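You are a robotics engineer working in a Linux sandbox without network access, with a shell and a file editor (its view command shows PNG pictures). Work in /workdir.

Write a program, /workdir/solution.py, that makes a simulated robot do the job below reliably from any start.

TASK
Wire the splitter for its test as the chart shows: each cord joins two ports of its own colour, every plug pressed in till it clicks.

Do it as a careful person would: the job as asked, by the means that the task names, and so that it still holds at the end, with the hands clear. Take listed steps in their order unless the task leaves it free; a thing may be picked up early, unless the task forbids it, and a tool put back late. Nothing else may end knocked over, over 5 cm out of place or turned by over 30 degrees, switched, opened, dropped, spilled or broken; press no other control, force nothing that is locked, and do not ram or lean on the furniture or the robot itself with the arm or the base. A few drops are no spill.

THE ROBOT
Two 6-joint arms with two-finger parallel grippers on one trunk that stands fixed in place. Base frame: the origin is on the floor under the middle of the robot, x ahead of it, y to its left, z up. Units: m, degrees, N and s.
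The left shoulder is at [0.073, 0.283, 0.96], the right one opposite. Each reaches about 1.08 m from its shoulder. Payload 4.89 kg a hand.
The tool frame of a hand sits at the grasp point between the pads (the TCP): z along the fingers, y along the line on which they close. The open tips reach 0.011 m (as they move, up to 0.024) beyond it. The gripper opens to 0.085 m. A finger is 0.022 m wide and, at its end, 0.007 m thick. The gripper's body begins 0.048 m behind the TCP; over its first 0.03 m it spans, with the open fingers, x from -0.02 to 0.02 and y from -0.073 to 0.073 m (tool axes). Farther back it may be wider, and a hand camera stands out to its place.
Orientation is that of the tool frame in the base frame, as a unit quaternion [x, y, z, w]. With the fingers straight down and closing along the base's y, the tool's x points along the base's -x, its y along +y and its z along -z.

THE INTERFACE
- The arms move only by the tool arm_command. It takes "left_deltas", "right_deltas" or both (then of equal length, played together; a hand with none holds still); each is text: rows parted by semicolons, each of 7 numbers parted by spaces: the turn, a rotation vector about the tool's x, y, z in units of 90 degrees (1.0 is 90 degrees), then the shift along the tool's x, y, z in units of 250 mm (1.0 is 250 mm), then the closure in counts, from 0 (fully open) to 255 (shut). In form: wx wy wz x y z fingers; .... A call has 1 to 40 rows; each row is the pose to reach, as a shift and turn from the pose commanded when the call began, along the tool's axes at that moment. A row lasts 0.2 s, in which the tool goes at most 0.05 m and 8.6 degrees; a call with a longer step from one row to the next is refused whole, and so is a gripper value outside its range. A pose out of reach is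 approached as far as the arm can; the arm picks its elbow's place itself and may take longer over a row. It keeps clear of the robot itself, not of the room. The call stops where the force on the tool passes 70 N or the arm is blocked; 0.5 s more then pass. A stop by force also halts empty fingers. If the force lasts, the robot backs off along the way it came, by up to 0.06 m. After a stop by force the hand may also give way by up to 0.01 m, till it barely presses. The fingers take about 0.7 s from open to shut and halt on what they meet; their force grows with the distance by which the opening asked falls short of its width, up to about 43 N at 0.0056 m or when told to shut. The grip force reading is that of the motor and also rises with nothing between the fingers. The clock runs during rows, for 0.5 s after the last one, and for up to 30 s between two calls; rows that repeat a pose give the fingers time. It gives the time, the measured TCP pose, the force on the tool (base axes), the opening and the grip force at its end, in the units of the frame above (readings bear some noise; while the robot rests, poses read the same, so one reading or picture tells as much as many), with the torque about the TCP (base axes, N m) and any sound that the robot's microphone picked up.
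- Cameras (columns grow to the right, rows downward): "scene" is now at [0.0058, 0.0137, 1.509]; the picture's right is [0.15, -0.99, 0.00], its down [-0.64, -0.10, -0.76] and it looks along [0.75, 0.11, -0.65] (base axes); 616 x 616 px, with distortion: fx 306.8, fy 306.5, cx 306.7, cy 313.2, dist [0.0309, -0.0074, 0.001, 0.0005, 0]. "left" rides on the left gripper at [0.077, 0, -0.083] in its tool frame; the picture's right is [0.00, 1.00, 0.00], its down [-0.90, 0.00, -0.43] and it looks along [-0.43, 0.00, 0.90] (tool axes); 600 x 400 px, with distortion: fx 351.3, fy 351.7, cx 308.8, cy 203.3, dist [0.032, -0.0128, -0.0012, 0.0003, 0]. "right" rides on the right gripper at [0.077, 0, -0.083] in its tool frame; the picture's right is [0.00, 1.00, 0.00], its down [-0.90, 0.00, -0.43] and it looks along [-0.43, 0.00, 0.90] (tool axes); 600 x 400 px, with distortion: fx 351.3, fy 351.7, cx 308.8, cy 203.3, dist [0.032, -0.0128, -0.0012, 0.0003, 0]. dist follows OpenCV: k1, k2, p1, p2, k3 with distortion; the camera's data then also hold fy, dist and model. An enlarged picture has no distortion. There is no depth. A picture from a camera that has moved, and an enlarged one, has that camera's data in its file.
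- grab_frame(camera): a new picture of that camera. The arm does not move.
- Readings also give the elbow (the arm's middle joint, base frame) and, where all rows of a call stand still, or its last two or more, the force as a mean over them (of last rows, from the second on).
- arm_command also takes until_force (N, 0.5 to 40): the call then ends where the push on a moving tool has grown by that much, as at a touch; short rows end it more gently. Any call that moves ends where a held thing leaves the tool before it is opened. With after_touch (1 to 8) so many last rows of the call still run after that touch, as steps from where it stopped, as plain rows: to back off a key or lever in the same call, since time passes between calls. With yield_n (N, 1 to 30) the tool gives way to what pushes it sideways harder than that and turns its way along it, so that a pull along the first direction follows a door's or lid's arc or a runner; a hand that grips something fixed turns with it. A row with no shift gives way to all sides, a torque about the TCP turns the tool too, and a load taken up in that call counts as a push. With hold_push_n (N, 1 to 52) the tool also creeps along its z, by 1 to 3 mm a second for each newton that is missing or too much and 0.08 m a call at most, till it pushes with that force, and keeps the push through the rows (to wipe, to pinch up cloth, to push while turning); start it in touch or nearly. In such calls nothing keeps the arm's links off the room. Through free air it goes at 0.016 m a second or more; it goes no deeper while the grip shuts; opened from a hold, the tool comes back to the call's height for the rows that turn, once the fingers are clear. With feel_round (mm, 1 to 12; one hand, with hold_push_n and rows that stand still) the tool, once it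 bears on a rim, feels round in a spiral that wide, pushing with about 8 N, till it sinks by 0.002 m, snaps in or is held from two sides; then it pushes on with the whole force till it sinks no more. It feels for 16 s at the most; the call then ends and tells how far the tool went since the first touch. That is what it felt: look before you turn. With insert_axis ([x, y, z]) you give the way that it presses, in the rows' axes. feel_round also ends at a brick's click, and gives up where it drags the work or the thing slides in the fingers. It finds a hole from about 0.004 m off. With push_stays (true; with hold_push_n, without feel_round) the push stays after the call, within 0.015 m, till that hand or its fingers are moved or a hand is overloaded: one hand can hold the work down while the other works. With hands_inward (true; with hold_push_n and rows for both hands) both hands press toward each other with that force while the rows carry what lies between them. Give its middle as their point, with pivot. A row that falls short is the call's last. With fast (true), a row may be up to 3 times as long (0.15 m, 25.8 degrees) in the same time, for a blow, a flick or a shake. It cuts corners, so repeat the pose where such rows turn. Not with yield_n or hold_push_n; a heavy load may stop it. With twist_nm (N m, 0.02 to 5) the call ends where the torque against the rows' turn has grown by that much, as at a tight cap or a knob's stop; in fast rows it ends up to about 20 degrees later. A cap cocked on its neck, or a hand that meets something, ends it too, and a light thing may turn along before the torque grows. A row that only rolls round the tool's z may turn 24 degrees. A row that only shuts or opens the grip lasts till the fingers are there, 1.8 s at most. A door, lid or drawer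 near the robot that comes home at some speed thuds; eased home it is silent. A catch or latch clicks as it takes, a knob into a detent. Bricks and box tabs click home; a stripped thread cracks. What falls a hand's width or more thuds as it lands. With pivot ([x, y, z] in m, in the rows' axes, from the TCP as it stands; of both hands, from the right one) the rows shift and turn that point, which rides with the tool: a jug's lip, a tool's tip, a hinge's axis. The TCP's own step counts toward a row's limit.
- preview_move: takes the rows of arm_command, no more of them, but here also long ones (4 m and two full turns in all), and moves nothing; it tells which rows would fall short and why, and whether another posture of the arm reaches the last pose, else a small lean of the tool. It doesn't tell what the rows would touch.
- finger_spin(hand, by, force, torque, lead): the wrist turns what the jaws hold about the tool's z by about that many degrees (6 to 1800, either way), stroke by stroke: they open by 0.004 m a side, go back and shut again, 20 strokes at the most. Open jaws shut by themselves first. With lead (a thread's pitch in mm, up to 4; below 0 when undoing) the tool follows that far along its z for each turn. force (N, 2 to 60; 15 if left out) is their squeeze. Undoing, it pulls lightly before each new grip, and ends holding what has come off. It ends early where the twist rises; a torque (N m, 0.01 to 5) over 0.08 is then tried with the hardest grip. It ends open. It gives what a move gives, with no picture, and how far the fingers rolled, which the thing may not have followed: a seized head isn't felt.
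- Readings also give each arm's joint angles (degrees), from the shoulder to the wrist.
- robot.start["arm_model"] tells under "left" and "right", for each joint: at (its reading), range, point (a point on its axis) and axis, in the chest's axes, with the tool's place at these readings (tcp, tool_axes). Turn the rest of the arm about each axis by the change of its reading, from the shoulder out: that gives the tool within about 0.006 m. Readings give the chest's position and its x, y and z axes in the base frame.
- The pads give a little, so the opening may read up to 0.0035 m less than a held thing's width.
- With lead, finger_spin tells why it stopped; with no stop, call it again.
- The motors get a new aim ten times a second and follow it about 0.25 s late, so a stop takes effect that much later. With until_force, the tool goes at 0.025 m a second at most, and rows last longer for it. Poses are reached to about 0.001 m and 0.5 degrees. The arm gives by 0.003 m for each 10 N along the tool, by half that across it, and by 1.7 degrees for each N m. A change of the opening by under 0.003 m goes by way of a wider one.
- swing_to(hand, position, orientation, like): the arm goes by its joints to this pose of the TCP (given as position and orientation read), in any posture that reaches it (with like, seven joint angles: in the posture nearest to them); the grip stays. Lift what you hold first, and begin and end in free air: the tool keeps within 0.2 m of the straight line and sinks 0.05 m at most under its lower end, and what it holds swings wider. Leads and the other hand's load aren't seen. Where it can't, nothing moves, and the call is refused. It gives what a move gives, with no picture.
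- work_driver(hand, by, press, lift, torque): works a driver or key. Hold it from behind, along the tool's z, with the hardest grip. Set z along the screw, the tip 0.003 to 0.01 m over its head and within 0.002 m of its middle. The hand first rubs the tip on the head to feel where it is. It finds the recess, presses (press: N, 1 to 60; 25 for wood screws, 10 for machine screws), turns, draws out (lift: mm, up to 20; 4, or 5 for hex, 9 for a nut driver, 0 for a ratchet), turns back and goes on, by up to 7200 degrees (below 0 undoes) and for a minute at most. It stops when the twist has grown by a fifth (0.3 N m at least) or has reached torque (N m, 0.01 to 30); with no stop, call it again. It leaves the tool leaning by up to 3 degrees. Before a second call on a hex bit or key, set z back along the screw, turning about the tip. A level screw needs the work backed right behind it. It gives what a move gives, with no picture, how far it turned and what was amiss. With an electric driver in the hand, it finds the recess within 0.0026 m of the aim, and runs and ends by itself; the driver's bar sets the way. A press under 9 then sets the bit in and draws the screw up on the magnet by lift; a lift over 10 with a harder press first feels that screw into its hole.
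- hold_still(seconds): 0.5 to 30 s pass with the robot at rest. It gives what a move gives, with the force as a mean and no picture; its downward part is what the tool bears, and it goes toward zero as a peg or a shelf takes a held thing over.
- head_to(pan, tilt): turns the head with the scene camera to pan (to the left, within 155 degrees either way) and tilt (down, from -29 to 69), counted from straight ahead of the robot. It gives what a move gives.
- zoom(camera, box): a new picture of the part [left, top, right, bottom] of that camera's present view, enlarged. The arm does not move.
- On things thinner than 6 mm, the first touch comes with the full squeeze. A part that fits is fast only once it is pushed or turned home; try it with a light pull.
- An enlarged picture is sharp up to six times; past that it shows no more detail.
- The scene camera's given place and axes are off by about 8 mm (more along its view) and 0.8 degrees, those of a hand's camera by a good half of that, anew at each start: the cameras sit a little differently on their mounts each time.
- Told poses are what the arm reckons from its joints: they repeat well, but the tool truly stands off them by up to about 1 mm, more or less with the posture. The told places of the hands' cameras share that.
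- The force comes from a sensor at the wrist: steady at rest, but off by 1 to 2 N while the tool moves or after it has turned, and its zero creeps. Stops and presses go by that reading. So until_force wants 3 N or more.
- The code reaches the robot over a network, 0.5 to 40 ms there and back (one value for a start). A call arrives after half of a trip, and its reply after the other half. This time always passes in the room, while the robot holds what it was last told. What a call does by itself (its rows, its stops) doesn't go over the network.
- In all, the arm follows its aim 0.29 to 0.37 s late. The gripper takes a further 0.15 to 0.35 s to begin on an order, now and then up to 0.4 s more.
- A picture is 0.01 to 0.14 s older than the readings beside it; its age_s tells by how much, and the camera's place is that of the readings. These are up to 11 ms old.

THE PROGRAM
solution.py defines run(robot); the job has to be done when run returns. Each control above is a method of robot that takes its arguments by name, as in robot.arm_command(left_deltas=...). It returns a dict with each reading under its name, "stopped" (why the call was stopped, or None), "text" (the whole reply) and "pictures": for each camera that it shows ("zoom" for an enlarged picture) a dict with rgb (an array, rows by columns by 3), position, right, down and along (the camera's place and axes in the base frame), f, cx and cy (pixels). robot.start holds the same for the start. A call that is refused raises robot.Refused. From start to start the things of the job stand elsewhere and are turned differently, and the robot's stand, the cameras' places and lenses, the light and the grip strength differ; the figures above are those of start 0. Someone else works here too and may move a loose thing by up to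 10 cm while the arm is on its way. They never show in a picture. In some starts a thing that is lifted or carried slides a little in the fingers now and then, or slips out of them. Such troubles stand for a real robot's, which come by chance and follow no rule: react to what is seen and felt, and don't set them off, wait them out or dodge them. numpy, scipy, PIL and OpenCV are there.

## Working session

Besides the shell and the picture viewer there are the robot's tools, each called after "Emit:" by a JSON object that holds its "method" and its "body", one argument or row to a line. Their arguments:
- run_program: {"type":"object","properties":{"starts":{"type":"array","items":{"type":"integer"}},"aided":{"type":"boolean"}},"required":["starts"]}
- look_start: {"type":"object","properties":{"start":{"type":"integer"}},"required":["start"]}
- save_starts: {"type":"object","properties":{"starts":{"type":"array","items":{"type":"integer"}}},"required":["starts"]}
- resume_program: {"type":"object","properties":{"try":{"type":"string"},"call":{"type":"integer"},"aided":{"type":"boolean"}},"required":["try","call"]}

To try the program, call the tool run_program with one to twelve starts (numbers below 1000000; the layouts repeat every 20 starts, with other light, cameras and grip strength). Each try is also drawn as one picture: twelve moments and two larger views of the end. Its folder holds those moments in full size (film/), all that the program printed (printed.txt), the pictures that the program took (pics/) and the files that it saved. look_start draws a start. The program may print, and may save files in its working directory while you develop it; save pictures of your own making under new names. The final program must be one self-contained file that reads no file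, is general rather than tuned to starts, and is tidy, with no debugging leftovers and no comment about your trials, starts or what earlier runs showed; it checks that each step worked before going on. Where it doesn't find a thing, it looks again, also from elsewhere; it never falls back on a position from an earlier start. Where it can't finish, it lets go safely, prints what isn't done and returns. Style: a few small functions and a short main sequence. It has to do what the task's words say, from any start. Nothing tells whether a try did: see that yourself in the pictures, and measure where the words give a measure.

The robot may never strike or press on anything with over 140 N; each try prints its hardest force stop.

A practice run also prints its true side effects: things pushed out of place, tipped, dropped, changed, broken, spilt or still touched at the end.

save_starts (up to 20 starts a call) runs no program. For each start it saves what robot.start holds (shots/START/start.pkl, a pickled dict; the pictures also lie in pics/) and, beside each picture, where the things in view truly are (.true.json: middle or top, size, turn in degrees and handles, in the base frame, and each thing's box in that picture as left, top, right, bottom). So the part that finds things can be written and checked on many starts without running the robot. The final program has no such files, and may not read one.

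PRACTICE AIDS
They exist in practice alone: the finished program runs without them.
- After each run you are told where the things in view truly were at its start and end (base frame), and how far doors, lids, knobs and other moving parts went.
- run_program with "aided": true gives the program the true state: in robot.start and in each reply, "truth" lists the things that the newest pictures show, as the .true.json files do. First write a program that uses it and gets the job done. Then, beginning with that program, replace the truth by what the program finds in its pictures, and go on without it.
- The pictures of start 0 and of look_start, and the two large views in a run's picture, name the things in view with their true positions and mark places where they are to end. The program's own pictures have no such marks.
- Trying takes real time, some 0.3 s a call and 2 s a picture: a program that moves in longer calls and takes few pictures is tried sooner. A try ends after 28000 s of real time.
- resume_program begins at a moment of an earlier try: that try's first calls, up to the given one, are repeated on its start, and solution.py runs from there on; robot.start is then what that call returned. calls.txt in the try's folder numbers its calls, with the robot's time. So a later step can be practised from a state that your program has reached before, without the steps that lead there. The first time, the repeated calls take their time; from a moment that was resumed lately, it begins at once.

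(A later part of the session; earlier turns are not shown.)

```bash
cd /workdir && wc -l dev/*.py && cat dev/kin.py && cat dev/build.sh
```

```text
    20 dev/ba0.py
    34 dev/base.py
   131 dev/dbg.py
    50 dev/dry.py
    14 dev/e1.py
    25 dev/e2.py
    37 dev/e3.py
    42 dev/e4.py
    14 dev/e5.py
    11 dev/e6.py
    21 dev/e7.py
    10 dev/e8.py
   804 dev/job.py
   486 dev/job_v1.py
   746 dev/job_v2.py
   149 dev/kin.py
   140 dev/kin_v1.py
     6 dev/load.py
    14 dev/mo.py
    12 dev/mont.py
    33 dev/off.py
    69 dev/rig.py
   370 dev/see.py
   314 dev/see_v1.py
   367 dev/see_v2.py
    19 dev/sum.py
    27 dev/t_col.py
    37 dev/t_dim.py
    31 dev/t_fit.py
     9 dev/t_h.py
    24 dev/t_kin.py
    23 dev/t_port.py
    39 dev/tri.py
  4128 total
import itertools
from collections import namedtuple

import cv2
import numpy as np
from numpy.linalg import inv, norm
from scipy import ndimage
from scipy.optimize import least_squares
from scipy.spatial.transform import Rotation

UP = np.array([0.0, 0.0, 1.0])
SIDE = {"left": 1, "right": -1}
OTHER = {"left": "right", "right": "left"}
UPPER_ARM, FOREARM, WRIST_OFFSET, WRIST_LINK, HAND_LENGTH = 0.425, 0.392, 0.134, 0.100, 0.242
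JOINT_LOW = np.array([-120, -60, 12, -60, 22, -170])
JOINT_HIGH = np.array([120, 105, 155, 250, 158, 170])
CAMERA_AT = np.array([0.077, 0.0, -0.083])
CAMERA_TILT = 25.5
TIP = 0.024


def unit(v):
    v = np.asarray(v, float)
    return v / norm(v)


def turn(axis, degrees):
    return Rotation.from_rotvec(unit(axis) * np.radians(degrees)).as_matrix()


def heading(degrees):
    angle = np.radians(degrees)
    return np.stack([np.cos(angle), np.sin(angle), 0 * angle], -1)


def yaw_of(direction):
    return np.degrees(np.arctan2(direction[1], direction[0]))


def frame(p, z, x):
    """Pose at p with the given z axis and its x axis as near to x as can be."""
    z = unit(z)
    x = unit(x - z * (x @ z))
    pose = np.eye(4)
    pose[:3] = np.c_[x, np.cross(z, x), z, p]
    return pose


def shifted(pose, by):
    pose = pose.copy()
    pose[:3, 3] += by
    return pose


def backed(pose, distance):
    return shifted(pose, -distance * pose[:3, 2])


def swung(pose, point, axis, degrees):
    """The pose turned about an axis through a point."""
    motion = np.eye(4)
    motion[:3, :3] = turn(axis, degrees)
    return shifted(motion @ shifted(pose, -point), point)


def apply(pose, points):
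    return np.asarray(points) @ pose[:3, :3].T + pose[:3, 3]


def angle_between(a, b):
    return np.degrees(Rotation.from_matrix(a[:3, :3].T @ b[:3, :3]).magnitude())


def solve_arm(hand, pose):
    """Joint angles, the arm's corner points and the wrist axis for a tool pose; None out of reach."""
    side, x, z = SIDE[hand], pose[:3, 0], pose[:3, 2]
    base = np.array([0.06, 0.42 * side, 0.96])
    wrist = pose[:3, 3] - HAND_LENGTH * z
    d = wrist - base
    yaw = np.arctan2(d[1], d[0]) + side * np.arcsin(WRIST_OFFSET / np.hypot(d[0], d[1]))
    ahead, across = heading(np.degrees(yaw)), heading(np.degrees(yaw) + 90)
    link = unit(np.cross(z, across))
    knuckle = wrist - WRIST_LINK * link
    r, h = (knuckle - base) @ ahead, knuckle[2] - base[2]
    bend = (r * r + h * h - UPPER_ARM ** 2 - FOREARM ** 2) / (2 * UPPER_ARM * FOREARM)
    if abs(bend) > 1:
        return None
    bend = np.arccos(bend)
    lift = np.arctan2(r, h) - np.arctan2(FOREARM * np.sin(bend), UPPER_ARM + FOREARM * np.cos(bend))
    joints = np.degrees([-side * yaw, lift, bend, lift + bend + np.arctan2(link[2], link @ ahead),
                         np.arccos(-side * z @ across), side * np.arctan2(np.cross(link, x) @ z, -link @ x)])
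    elbow = base + UPPER_ARM * (np.sin(lift) * ahead + np.cos(lift) * UP)
    return joints, np.array([elbow, base + r * ahead + h * UP, knuckle, wrist]), link


def joint_margin(hand, pose):
    arm = solve_arm(hand, pose)
    return -99.0 if arm is None else min((arm[0] - JOINT_LOW).min(), (JOINT_HIGH - arm[0]).min())


def path(hand, start, goal, step=0.04, swing=7.0):
    """Poses along a straight line; the last joint never passes through its stop."""
    arms = solve_arm(hand, start), solve_arm(hand, goal)
    if arms[0] is None or arms[1] is None:
        return None
    rolls = arms[0][0][5], arms[1][0][5]
    z0, z1 = start[:3, 2], goal[:3, 2]
    count = int(max(1, np.ceil(norm(goal[:3, 3] - start[:3, 3]) / step),
                    np.ceil(angle_between(start, goal) / swing)))
    while True:
        poses = [start]
        for t in np.arange(1, count) / count:
            pose = frame((1 - t) * start[:3, 3] + t * goal[:3, 3], (1 - t) * z0 + t * z1, np.array([0.3, 0.5, 0.1]))
            arm = solve_arm(hand, pose)
            if arm is None:
                return None
            roll = (1 - t) * rolls[0] + t * rolls[1]
            pose[:3, :3] = turn(pose[:3, 2], SIDE[hand] * (arm[0][5] - roll)) @ pose[:3, :3]
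            poses.append(pose)
        poses.append(goal)
        worst = max(angle_between(a, b) for a, b in zip(poses, poses[1:]))
        if worst <= swing + 0.5:
            return poses[1:]
        if count > 150:
            return None
        count = int(np.ceil(count * worst / swing))


FINGER_BALLS = np.array([[x, side * y, z, 0.0035] for x in (-0.0075, 0, 0.0075) for side in (1, -1)
                         for y, z in ((0.0125, 0.0205), (0.016, 0.009), (0.018, -0.004), (0.0185, -0.017))])
HAND_BALLS = np.array([[0, side * y, z, r] for side in (1, -1) for y, z, r in (
    (0.027, -0.032, 0.014), (0.041, -0.052, 0.014), (0.053, -0.072, 0.014), (0.02, -0.08, 0.025))] + [
    (0, 0, -0.12, 0.042), (0, 0, -0.16, 0.04), (0, 0, -0.2, 0.045), (0, 0, -0.25, 0.06),
    (-0.042, 0, -0.105, 0.026), (0.08, 0, -0.101, 0.023), (0.052, 0, -0.117, 0.018)])


def placed_balls(pose, balls):
    return np.c_[apply(pose, balls[:, :3]), balls[:, 3]]


def arm_balls(hand, pose):
    """Spheres (x, y, z, radius) that cover the forearm, the wrist and the hand without its fingers."""
    corners = solve_arm(hand, pose)[1]
    links = np.vstack([np.linspace(corners[i], corners[i + 1], n) for i, n in enumerate((8, 3, 2))])
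    return np.vstack([placed_balls(pose, HAND_BALLS), np.c_[links, np.full(len(links), 0.062)]])


def gap(a, b):
    return (norm(a[:, None, :3] - b[None, :, :3], axis=2) - a[:, None, 3] - b[None, :, 3]).min()
#!/bin/bash
# usage: build.sh final | [ONLY-list] [RESUME-state]
cd /workdir
{ cat dev/kin.py; echo; echo; cat dev/see.py; echo; echo; cat dev/job.py
if [ "$1" != final ]; then echo "ONLY=[$1]; RESUME='$2'"; cat dev/dbg.py; fi; } > solution.py
python3 -c "import ast;ast.parse(open('solution.py').read())" && wc -l solution.py
```

```bash
cd /workdir && cat dev/see.py
```

```text
TABLE_Z, BOX_TOP, MOUTH_Z = 0.740, 0.7885, 0.802
MOUTH = np.array([0.0087, 0.0104])
NARROW, WIDE = 0.0084, 0.0100
PANELS = {"splitter": (0.1025, 0.167), "meter": (0.1025, 0.154), "source": (0.1025, 0.1065)}
Port = namedtuple("Port", "box colour x y")
PORTS = {"IN A": Port("splitter", "yellow", 0.022, 0.064), "IN B": Port("splitter", "yellow", -0.026, 0.064),
         "OUT 1": Port("splitter", "blue", 0.022, -0.014), "OUT 2": Port("splitter", "orange", 0.022, -0.060),
         "OUT 3": Port("splitter", "green", -0.026, -0.014), "OUT 4": Port("splitter", "brown", -0.026, -0.060),
         "CH 1": Port("meter", "blue", 0.022, 0.056), "CH 2": Port("meter", "orange", 0.022, 0.010),
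         "CH 3": Port("meter", "green", -0.026, 0.056), "CH 4": Port("meter", "brown", -0.026, 0.010),
         "1310": Port("source", "yellow", 0.022, -0.024), "1550": Port("source", "yellow", -0.026, -0.024)}
HUES = {"yellow": (46, 14), "green": (130, 40), "blue": (226, 35), "orange": (19, 15), "brown": (21, 15)}


class View:
    """A picture, white-balanced, with its camera's pose corrected by the camera's mounting error."""

    def __init__(self, picture, mount=np.eye(4), grey=np.full(3, 100.0)):
        self.told = frame(picture["position"], picture["along"], np.asarray(picture["right"]))
        self.pose = self.told @ mount
        self.eye = self.pose[:3, 3]
        self.focal = np.array([picture["f"], picture.get("fy", picture["f"])])
        self.centre = np.array([picture["cx"], picture["cy"]])
        self.dist = picture.get("dist", np.zeros(5))
        self.rgb = (picture["rgb"] / grey).astype(np.float32)
        self.tints = {}

    def pixels(self, points):
        local = (np.asarray(points) - self.eye) @ self.pose[:3, :3]
        xy = np.clip(local[..., :2] / np.maximum(local[..., 2:], 1e-3), -1.5, 1.5)
        x, y = xy[..., :1], xy[..., 1:]
        k1, k2, p1, p2, k3 = self.dist
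        r2 = x * x + y * y
        xy = xy * (1 + r2 * (k1 + r2 * (k2 + r2 * k3))) + 2 * xy * (p1 * y + p2 * x) + r2 * np.array([p2, p1])
        return xy * self.focal + self.centre

    def sample(self, image, points, outside=0.0):
        uv = self.pixels(points)
        flat = uv.reshape(-1, 2).T[::-1]
        if image.ndim == 3:
            return np.stack([self.sample(image[..., c], points, outside) for c in range(3)], -1)
        return ndimage.map_coordinates(image, flat, order=1, cval=outside).reshape(uv.shape[:-1])

    def shows(self, points, border=0):
        uv = self.pixels(points)
        return ((uv >= border) & (uv < np.array(self.rgb.shape[1::-1]) - border)).all(-1)

    def tint(self, colour=None):
        """How much (0 to 1) each pixel has this colour, or any colour."""
        if colour not in self.tints:
            hue, saturation, value = cv2.split(cv2.cvtColor(cv2.GaussianBlur(self.rgb, (0, 0), 0.7), cv2.COLOR_RGB2HSV))
            tint = np.clip((saturation * value / (value + 0.15) - 0.17) / 0.33, 0, 1)
            if colour:
                middle, width = HUES[colour]
                tint *= np.clip((width - np.abs((hue - middle + 180) % 360 - 180)) / 4 + 0.5, 0, 1)
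            self.tints[colour] = tint
        return self.tints[colour]


def grid(pose, x_range, y_range, step):
    x, y = np.meshgrid(np.arange(x_range[0], x_range[1] + step / 2, step),
                       np.arange(y_range[0], y_range[1] + step / 2, step), indexing="ij")
    return apply(pose, np.stack([x, y, 0 * x], -1))


def level(x, y, z, yaw=0.0):
    return frame([x, y, z], UP, heading(yaw))


def table_grey(picture):
    view = View(picture, grey=np.ones(3))
    points = grid(level(0, 0, TABLE_Z), (0.62, 0.82), (-0.5, 0.5), 0.005)
    return np.median(view.sample(view.rgb, points[view.shows(points, 2)]), 0)


def box_mean(image, size, step):
    return cv2.blur(image, tuple(int(round(s / step / 2)) * 2 + 1 for s in size[::-1]))


def mouth_contrast(value, step):
    """How much darker a mouth-sized patch is than its rim."""
    inner, outer = MOUTH - 0.0015, MOUTH + 0.002
    inside = box_mean(value, inner, step)
    rim = (box_mean(value, outer, step) * outer.prod() - inside * inner.prod()) / (outer.prod() - inner.prod())
    return 1 - (inside + 0.1) / (rim + 0.1)


def spot_box(view, box, around=(0.9, 0.0), within=(0.14, 0.5)):
    """(match up to 1, pose) of a box, from the edges of its white panel and the colours of its ports."""
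    step, half = 0.001, np.add(within, 0.12)
    points = grid(level(*around, BOX_TOP), (-half[0], half[0]), (-half[1], half[1]), step)
    white = ndimage.grey_closing(view.sample(view.rgb.min(2), points), 5)
    white = np.where(view.shows(points, 1), np.log(white + 0.2), np.nan)
    own = [port for port in PORTS.values() if port.box == box]
    tints = {colour: box_mean(view.sample(view.tint(colour), points + 0.007 * UP), (0.014, 0.014), step)
             for colour in {port.colour for port in own}}
    rim = np.array([point for t in np.linspace(-0.9, 0.9, 10) for point in ((1, t), (-1, t), (t, 1), (t, -1))])

    def cells(offsets):
        return np.round(offsets / step).astype(int) @ [white.shape[1], 1]

    def match(middles, yaw, margin):
        def read(image, offsets):
            return image.ravel()[middles[:, None] + cells(offsets @ turn(UP, yaw)[:2, :2].T)]

        inside, outside = (read(white, rim * PANELS[box] / 2 + np.trunc(rim) * d) for d in (-margin, margin))
        border = np.nan_to_num(np.clip((inside - outside) / 0.4, -1, 1)).mean(1)
        ports = np.mean([np.minimum(read(tints[p.colour], np.array([[p.x, p.y]]))[:, 0] / 0.3, 1) for p in own], 0)
        return border * (0.3 + 0.7 * ports)

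    place, yaw = around, 0
    for span, pitch, turns in ((within, 0.004, np.arange(-45, 46, 3)), ((0.006, 0.006), step, np.arange(-4, 4.1, 0.5))):
        places = grid(level(*place, 0), (-span[0], span[0]), (-span[1], span[1]), pitch).reshape(-1, 3)[:, :2]
        scores = np.array([match(cells(places - points[0, 0, :2]), yaw + by, 0.0005 + pitch) for by in turns])
        best = np.nonzero(scores > scores.max() - (0.03 if pitch == step else 1e-6))
        yaw, place = yaw + np.median(turns[best[0]]), np.median(places[best[1]], 0)
    return scores.max(), level(*place, MOUTH_Z, yaw)


def beside_box(box, pose, points):
    """Distance of points from a box's outline, seen from above; negative inside."""
    over = np.abs(apply(inv(pose), points)[..., :2]) - np.array(PANELS[box]) / 2 - 0.004
    return norm(np.maximum(over, 0), axis=-1) + np.minimum(over.max(-1), 0)


def port_pose(boxes, name):
    port = PORTS[name]
    return boxes[port.box] @ level(port.x, port.y, 0)


def find_mouth(view, port, reach=0.006):
    """The middle of a port's mouth near the expected pose, on that pose's level; None if it isn't clear."""
    step, half = 0.0002, reach + 0.008
    points = grid(port, (-half, half), (-half, half), step)
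    value = view.sample(view.rgb.max(2), points)
    contrast = mouth_contrast(value, step)
    edge = int(0.008 / step)
    i, j = np.add(np.unravel_index(contrast[edge:-edge, edge:-edge].argmax(), contrast[edge:-edge, edge:-edge].shape), edge)
    if contrast[i, j] < 0.12 or not view.shows(points[i - 35:i + 36:70, j - 35:j + 36:70]).all():
        return None
    middle, pixel = [], norm(port[:3, 3] - view.eye) / view.focal[0]
    for axis, profile in enumerate((np.median(value[i - 38:i + 39, j - 15:j + 16], 1),
                                    np.median(value[i - 12:i + 13, j - 38:j + 39], 0))):
        sides = []
        for outward in (profile[38::-1], profile[38:]):
            rim = int(MOUTH[axis] / 2 / step)
            dark, top = np.median(outward[:rim - 5]), rim - 5 + outward[rim - 5:rim + 7].argmax()
            bar = dark + 0.4 * (outward[top] - dark)
            k = top - np.argmax(outward[top::-1] < bar)
            sides.append(step * (k + (bar - outward[k]) / max(outward[k + 1] - outward[k], 1e-6)))
        if not -max(0.0012, 3 * pixel) < sum(sides) - MOUTH[axis] < 0.0008:
            return None
        middle.append((sides[1] - sides[0]) / 2)
    return points[i, j] + port[:3, :2] @ middle


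def small_motion(six):
    pose = np.eye(4)
    pose[:3, :3] = Rotation.from_rotvec(six[3:]).as_matrix()
    pose[:3, 3] = six[:3]
    return pose


def adjust(views, boxes, reach):
    """Fits both cameras' mounts and the boxes' poses to the mouths seen in (hand, view) pairs.

    Gives the mounts, the poses and, for each mouth that agrees, the hand that saw it.
    """
    sightings = [(hand, view, name, find_mouth(view, port_pose(boxes, name), reach))
                 for hand, view in views for name in PORTS if view.shows(port_pose(boxes, name)[:3, 3])]
    sightings = [s for s in sightings if s[3] is not None]
    if not sightings:
        return dict.fromkeys(SIDE, np.eye(4)), boxes, []
    told = np.array([view.told for _, view, _, _ in sightings])
    seen = np.array([apply(inv(view.pose), point) for _, view, _, point in sightings])
    spread = np.r_[np.tile([0.004] * 3 + [0.008] * 3, 2), np.tile([0.02, 0.02, 0.1], len(boxes)), 0.001]

    def unpack(v):
        mounts = {hand: small_motion(v[6 * k:6 * k + 6]) for k, hand in enumerate(SIDE)}
        moves = v[12:-1].reshape(-1, 3)
        return mounts, {box: boxes[box] @ small_motion([x, y, v[-1], 0, 0, yaw]) for box, (x, y, yaw) in zip(boxes, moves)}

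    def errors(v):
        mounts, moved = unpack(v)
        places = {name: port_pose(moved, name)[:, 3] for name in PORTS}
        cameras = told @ np.array([mounts[s[0]] for s in sightings])
        local = np.einsum("nij,nj->ni", inv(cameras), [places[s[2]] for s in sightings])
        return np.r_[(local[:, :2] - seen[:, :2] * local[:, 2:3] / seen[:, 2:]).ravel() / 0.0003, v / spread]

    fit = least_squares(errors, 0 * spread, x_scale=spread, loss="cauchy", f_scale=reach / 0.0015)
    good = np.hypot(*fit.fun[:2 * len(sightings)].reshape(-1, 2).T) < 3
    return *unpack(fit.x), [s[0] for s, ok in zip(sightings, good) if ok]


def block(wide, narrow, front, rear):
    return np.array(list(itertools.product((-narrow / 2, narrow / 2), (-wide / 2, wide / 2), (front, rear))))


def cone(*rings):
    return np.array([radius * heading(a) + s * UP for s, radius in rings for a in range(0, 360, 30)])


PLUG_PARTS = [block(0.0091, 0.0074, 0, 0.0093), block(WIDE, NARROW, 0.0093, 0.0268), cone((0.0268, 0.0034), (0.0445, 0.002))]
CORD_STUB = cone((0.043, 0.003), (0.06, 0.003))


def likeness(view, colour, noses, axes):
    """How well (up to 1) plugs with these nose points and rearward axes match the picture."""
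    rays = noses - view.eye
    rays /= norm(rays, axis=-1, keepdims=True)
    across = np.cross(axes, rays)
    sine = np.maximum(norm(across, axis=-1, keepdims=True), 0.3)
    across, overhang = across / sine, 4.5 * np.sqrt(1 - np.minimum(sine, 1) ** 2) / sine

    def tint(along, aside, lead=0):
        points = [noses + (axes * (s + lead) + across * t) / 1000 for s in along for t in aside]
        return view.sample(view.tint(colour), np.array(points)).mean(0)

    nose, body, boot = tint((2, 6), (-2.5, 2.5)), tint((10, 15, 20, 25), (-3, 3)), tint((31, 36, 41, 46), (0,))
    ahead = tint((-2.5, -5), (-2.5, 2.5), -overhang[..., :1])
    flanks = tint((3, 13, 23), (-9, 9)) + tint((33, 38, 43), (-5, 5), overhang[..., :1])
    return (nose + body) * 0.4 + boot * 0.2 - 0.3 * ahead - 0.35 * flanks


def brightness(view, colour, plug):
    """Red of a plug's body over the grey around it: it tells orange from brown."""
    patch = grid(level(*apply(plug, [0, 0, 0.015])), (-0.025, 0.025), (-0.025, 0.025), 0.002)
    grey = view.sample(view.rgb, patch)[view.shows(patch) & (view.sample(view.tint(), patch) < 0.1)]
    body = grid(frame(plug[:3, 3], UP, plug[:3, 2]), (0.003, 0.025), (-0.002, 0.002), 0.001) + 0.004 * UP
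    return np.percentile(view.sample(view.rgb[..., 0], body), 70) / np.percentile(grey[:, 0], 65)


def spot_plugs(view, colour, points):
    """(likeness, pose) of the plugs of this colour that lie level with their middle near the points."""
    offsets = np.array([[0, 0, 0]] + [0.0025 * heading(a) for a in range(0, 360, 60)])
    points = points[view.sample(view.tint(colour), points) > 0.6]
    points = points[view.sample(view.tint(colour), points + offsets[:, None]).mean(0) > 0.7]
    if not len(points):
        return []
    axes = heading(np.arange(0, 360, 6))
    noses = points[:, None] - 0.014 * axes
    scores = likeness(view, colour, noses, np.broadcast_to(axes, noses.shape))
    found = []
    while scores.max() > 0.5:
        i, j = np.unravel_index(scores.argmax(), scores.shape)
        plug = frame(noses[i, j], axes[j], np.cross(UP, axes[j]))
        if colour not in ("orange", "brown") or (brightness(view, colour, plug) > 1.75) == (colour == "orange"):
            found.append((scores[i, j], plug))
        local = apply(inv(plug), points)
        scores[(np.abs(local[:, 0]) < 0.007) & (np.abs(local[:, 2] - 0.018) < 0.024)] = 0
    return found


def outline(view, plug):
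    """Points of the plug's silhouette (in the plug's frame) with their outward normals in the picture."""
    solids = [apply(plug, part) for part in PLUG_PARTS + [CORD_STUB]]
    flat = [view.pixels(solid).astype(np.float32) for solid in solids]
    hulls = [cv2.convexHull(f, returnPoints=False)[:, 0] for f in flat]
    points, normals = [], []
    for k, part in enumerate(PLUG_PARTS):
        for a, b in zip(hulls[k], np.roll(hulls[k], -1)):
            count = int(norm(part[a] - part[b]) / 0.0012)
            normal = unit((flat[k][b] - flat[k][a])[::-1] * [1, -1] + 1e-9)
            for t in (np.arange(count) + 0.5) / max(count, 1):
                at = tuple(map(float, flat[k][a] + t * (flat[k][b] - flat[k][a])))
                if all(cv2.pointPolygonTest(f[h], at, True) < -2 for n, (f, h) in enumerate(zip(flat, hulls)) if n != k):
                    points.append(part[a] + t * (part[b] - part[a]))
                    normals.append(normal)
    return np.reshape(points, (-1, 3)), np.reshape(normals, (-1, 2))


def edges(view, colour, plug, reach):
    """Silhouette points, their normals, the colour edges found near them (pixels) and metres per pixel."""
    points, normals = outline(view, plug)
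    scale = norm(plug[:3, 3] - view.eye) / view.focal[0]
    shifts = np.linspace(-reach, reach, 41)
    spots = view.pixels(apply(plug, points))[:, None] + normals[:, None] * shifts[:, None] / scale
    half = normals[:, None] * max(0.0004 / scale, 1.5)
    inside, outside = (ndimage.map_coordinates(view.tint(colour), np.moveaxis(spots + d, -1, 0)[::-1], order=1, mode="nearest")
                       for d in (-half, half))
    drop = np.maximum(inside - outside, 0)
    best = (drop * np.exp(-0.5 * (shifts / reach) ** 2)).argmax(1)
    weight = drop ** 2 * (np.abs(shifts - shifts[best, None]) < 2.5 * norm(half[:1]) * scale) + 1e-9
    found = (spots * weight[..., None]).sum(1) / weight.sum(1)[:, None]
    clear = drop.max(1, initial=0) > 0.35
    return points[clear], normals[clear], found[clear], scale, len(points)


def fit_plug(views, colour, guess, spread):
    """Pose of a plug from its silhouettes, and the share of the silhouette that agrees.

    spread: how far off the guess may be (m along, degrees about its axes).
    """
    middle = level(0, 0, 0.016)
    spread = np.r_[spread[:3], np.radians(spread[3:]), np.full(3 * len(views), 0.0003)]
    v = 0 * spread

    def placed(v, k=None):
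        pose = guess @ middle @ small_motion(v[:6]) @ inv(middle)
        return pose if k is None else shifted(pose, v[6 + 3 * k:9 + 3 * k])

    def misses(v):
        return np.concatenate([((view.pixels(apply(placed(v, k), points)) - found) * normals).sum(1) * scale
                               for k, (view, (points, normals, found, scale, _)) in enumerate(zip(views, seen))])

    for reach in (0.004, 0.003, 0.002, 0.0012, 0.0008):
        seen = [edges(view, colour, placed(v, k), reach) for k, view in enumerate(views)]
        for _ in range(3):
            miss = misses(v)
            slopes = np.array([misses(v + d) - miss for d in np.diag(spread * 0.01)]).T * 100
            weights = 1 / (0.0005 ** 2 * (1 + (miss / (0.3 * reach)) ** 2) ** 2)
            normal = (slopes.T * weights) @ slopes + np.eye(len(v))
            v = v - spread * np.linalg.solve(normal, (slopes.T * weights) @ miss + v / spread)
    return placed(v), (np.abs(misses(v)) < 0.0005).sum() / max(sum(s[4] for s in seen), 20)


def best_fit(views, colour, guesses, spread):
    """The best fit from any of the guesses; the first is preferred."""
    fits = [fit_plug(views, colour, guess, np.array(spread)) for guess in guesses]
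    return max(fits, key=lambda fit: fit[1] + 0.05 * (fit is fits[0]))


def fit_held(views, colour, plug, normal):
    """Fits a plug that may have slid and turned between pads with this normal."""
    slides = grid(frame([0, 0, 0], normal, plug[:3, 2]), (-0.008, 0.008), (-0.008, 0.008), 0.001).reshape(-1, 3)
    guesses = []
    for degrees in range(-28, 29, 4):
        turned = swung(plug, middle_of(plug), normal, degrees)
        noses, axes = turned[:3, 3] + slides, np.broadcast_to(turned[:3, 2], slides.shape)
        scores = sum(likeness(view, colour, noses, axes) for view in views) - 10 * norm(slides, axis=1) - abs(degrees) / 400
        guesses.append((scores.max(), shifted(turned, slides[scores.argmax()])))
    guesses = [guess for _, guess in sorted(guesses, key=lambda g: -g[0])[:2]]
    stiff = np.abs(plug[:3, :3].T @ normal)
    return best_fit(views, colour, [plug] + guesses, np.r_[0.002 - 0.001 * stiff, 2 + 4 * stiff])


def middle_of(plug):
    return apply(plug, [0, 0, 0.018])


def floor_of(point):
    """The height of the surface on which a thing at this point lies."""
    return TABLE_Z if point[2] < BOX_TOP - 0.005 else BOX_TOP


def agreed_tint(views, points, colour=None):
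    """The colour that all views which show these points see there."""
    return np.nan_to_num(np.fmin.reduce([view.sample(view.tint(colour), points, np.nan) for view in views]))


def trace_cord(views, colour, plug, length):
    """(point, direction) every 6 mm along the cord of a lying plug, as far as it lies on the same surface."""
    point, yaw = np.r_[apply(plug, 0.042 * UP)[:2], floor_of(plug[:3, 3]) + 0.003], yaw_of(plug[:3, 2])
    bends, trace = np.arange(-40, 41, 4), []
    while len(trace) * 0.006 < length:
        ahead = point + heading(yaw + bends)[:, None] * np.array([0.003, 0.006, 0.009, 0.012])[:, None]
        scores = agreed_tint(views, ahead, colour).mean(1) - np.abs(bends) / 400
        if scores.max() < 0.15:
            break
        point, yaw = ahead[scores.argmax(), 1], yaw + bends[scores.argmax()]
        trace.append((point, heading(yaw)))
    return trace


def clutter(views, point, along, width):
    """The share of the fingers' room, beside a thing of this width at this point, that cords lie in or arch over."""
    room = grid(frame(np.r_[point[:2], floor_of(point) + 0.003], UP, along), (-0.012, 0.012), (-0.016, 0.016), 0.001)
    room = room[:, np.abs(np.arange(-16, 17)) / 1000 > width / 2 + 0.002]
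    room = room + np.arange(0, 0.025, 0.003)[:, None, None, None] * UP
    return np.max([agreed_tint(views, room, colour) for colour in HUES], (0, 1)).mean()
```

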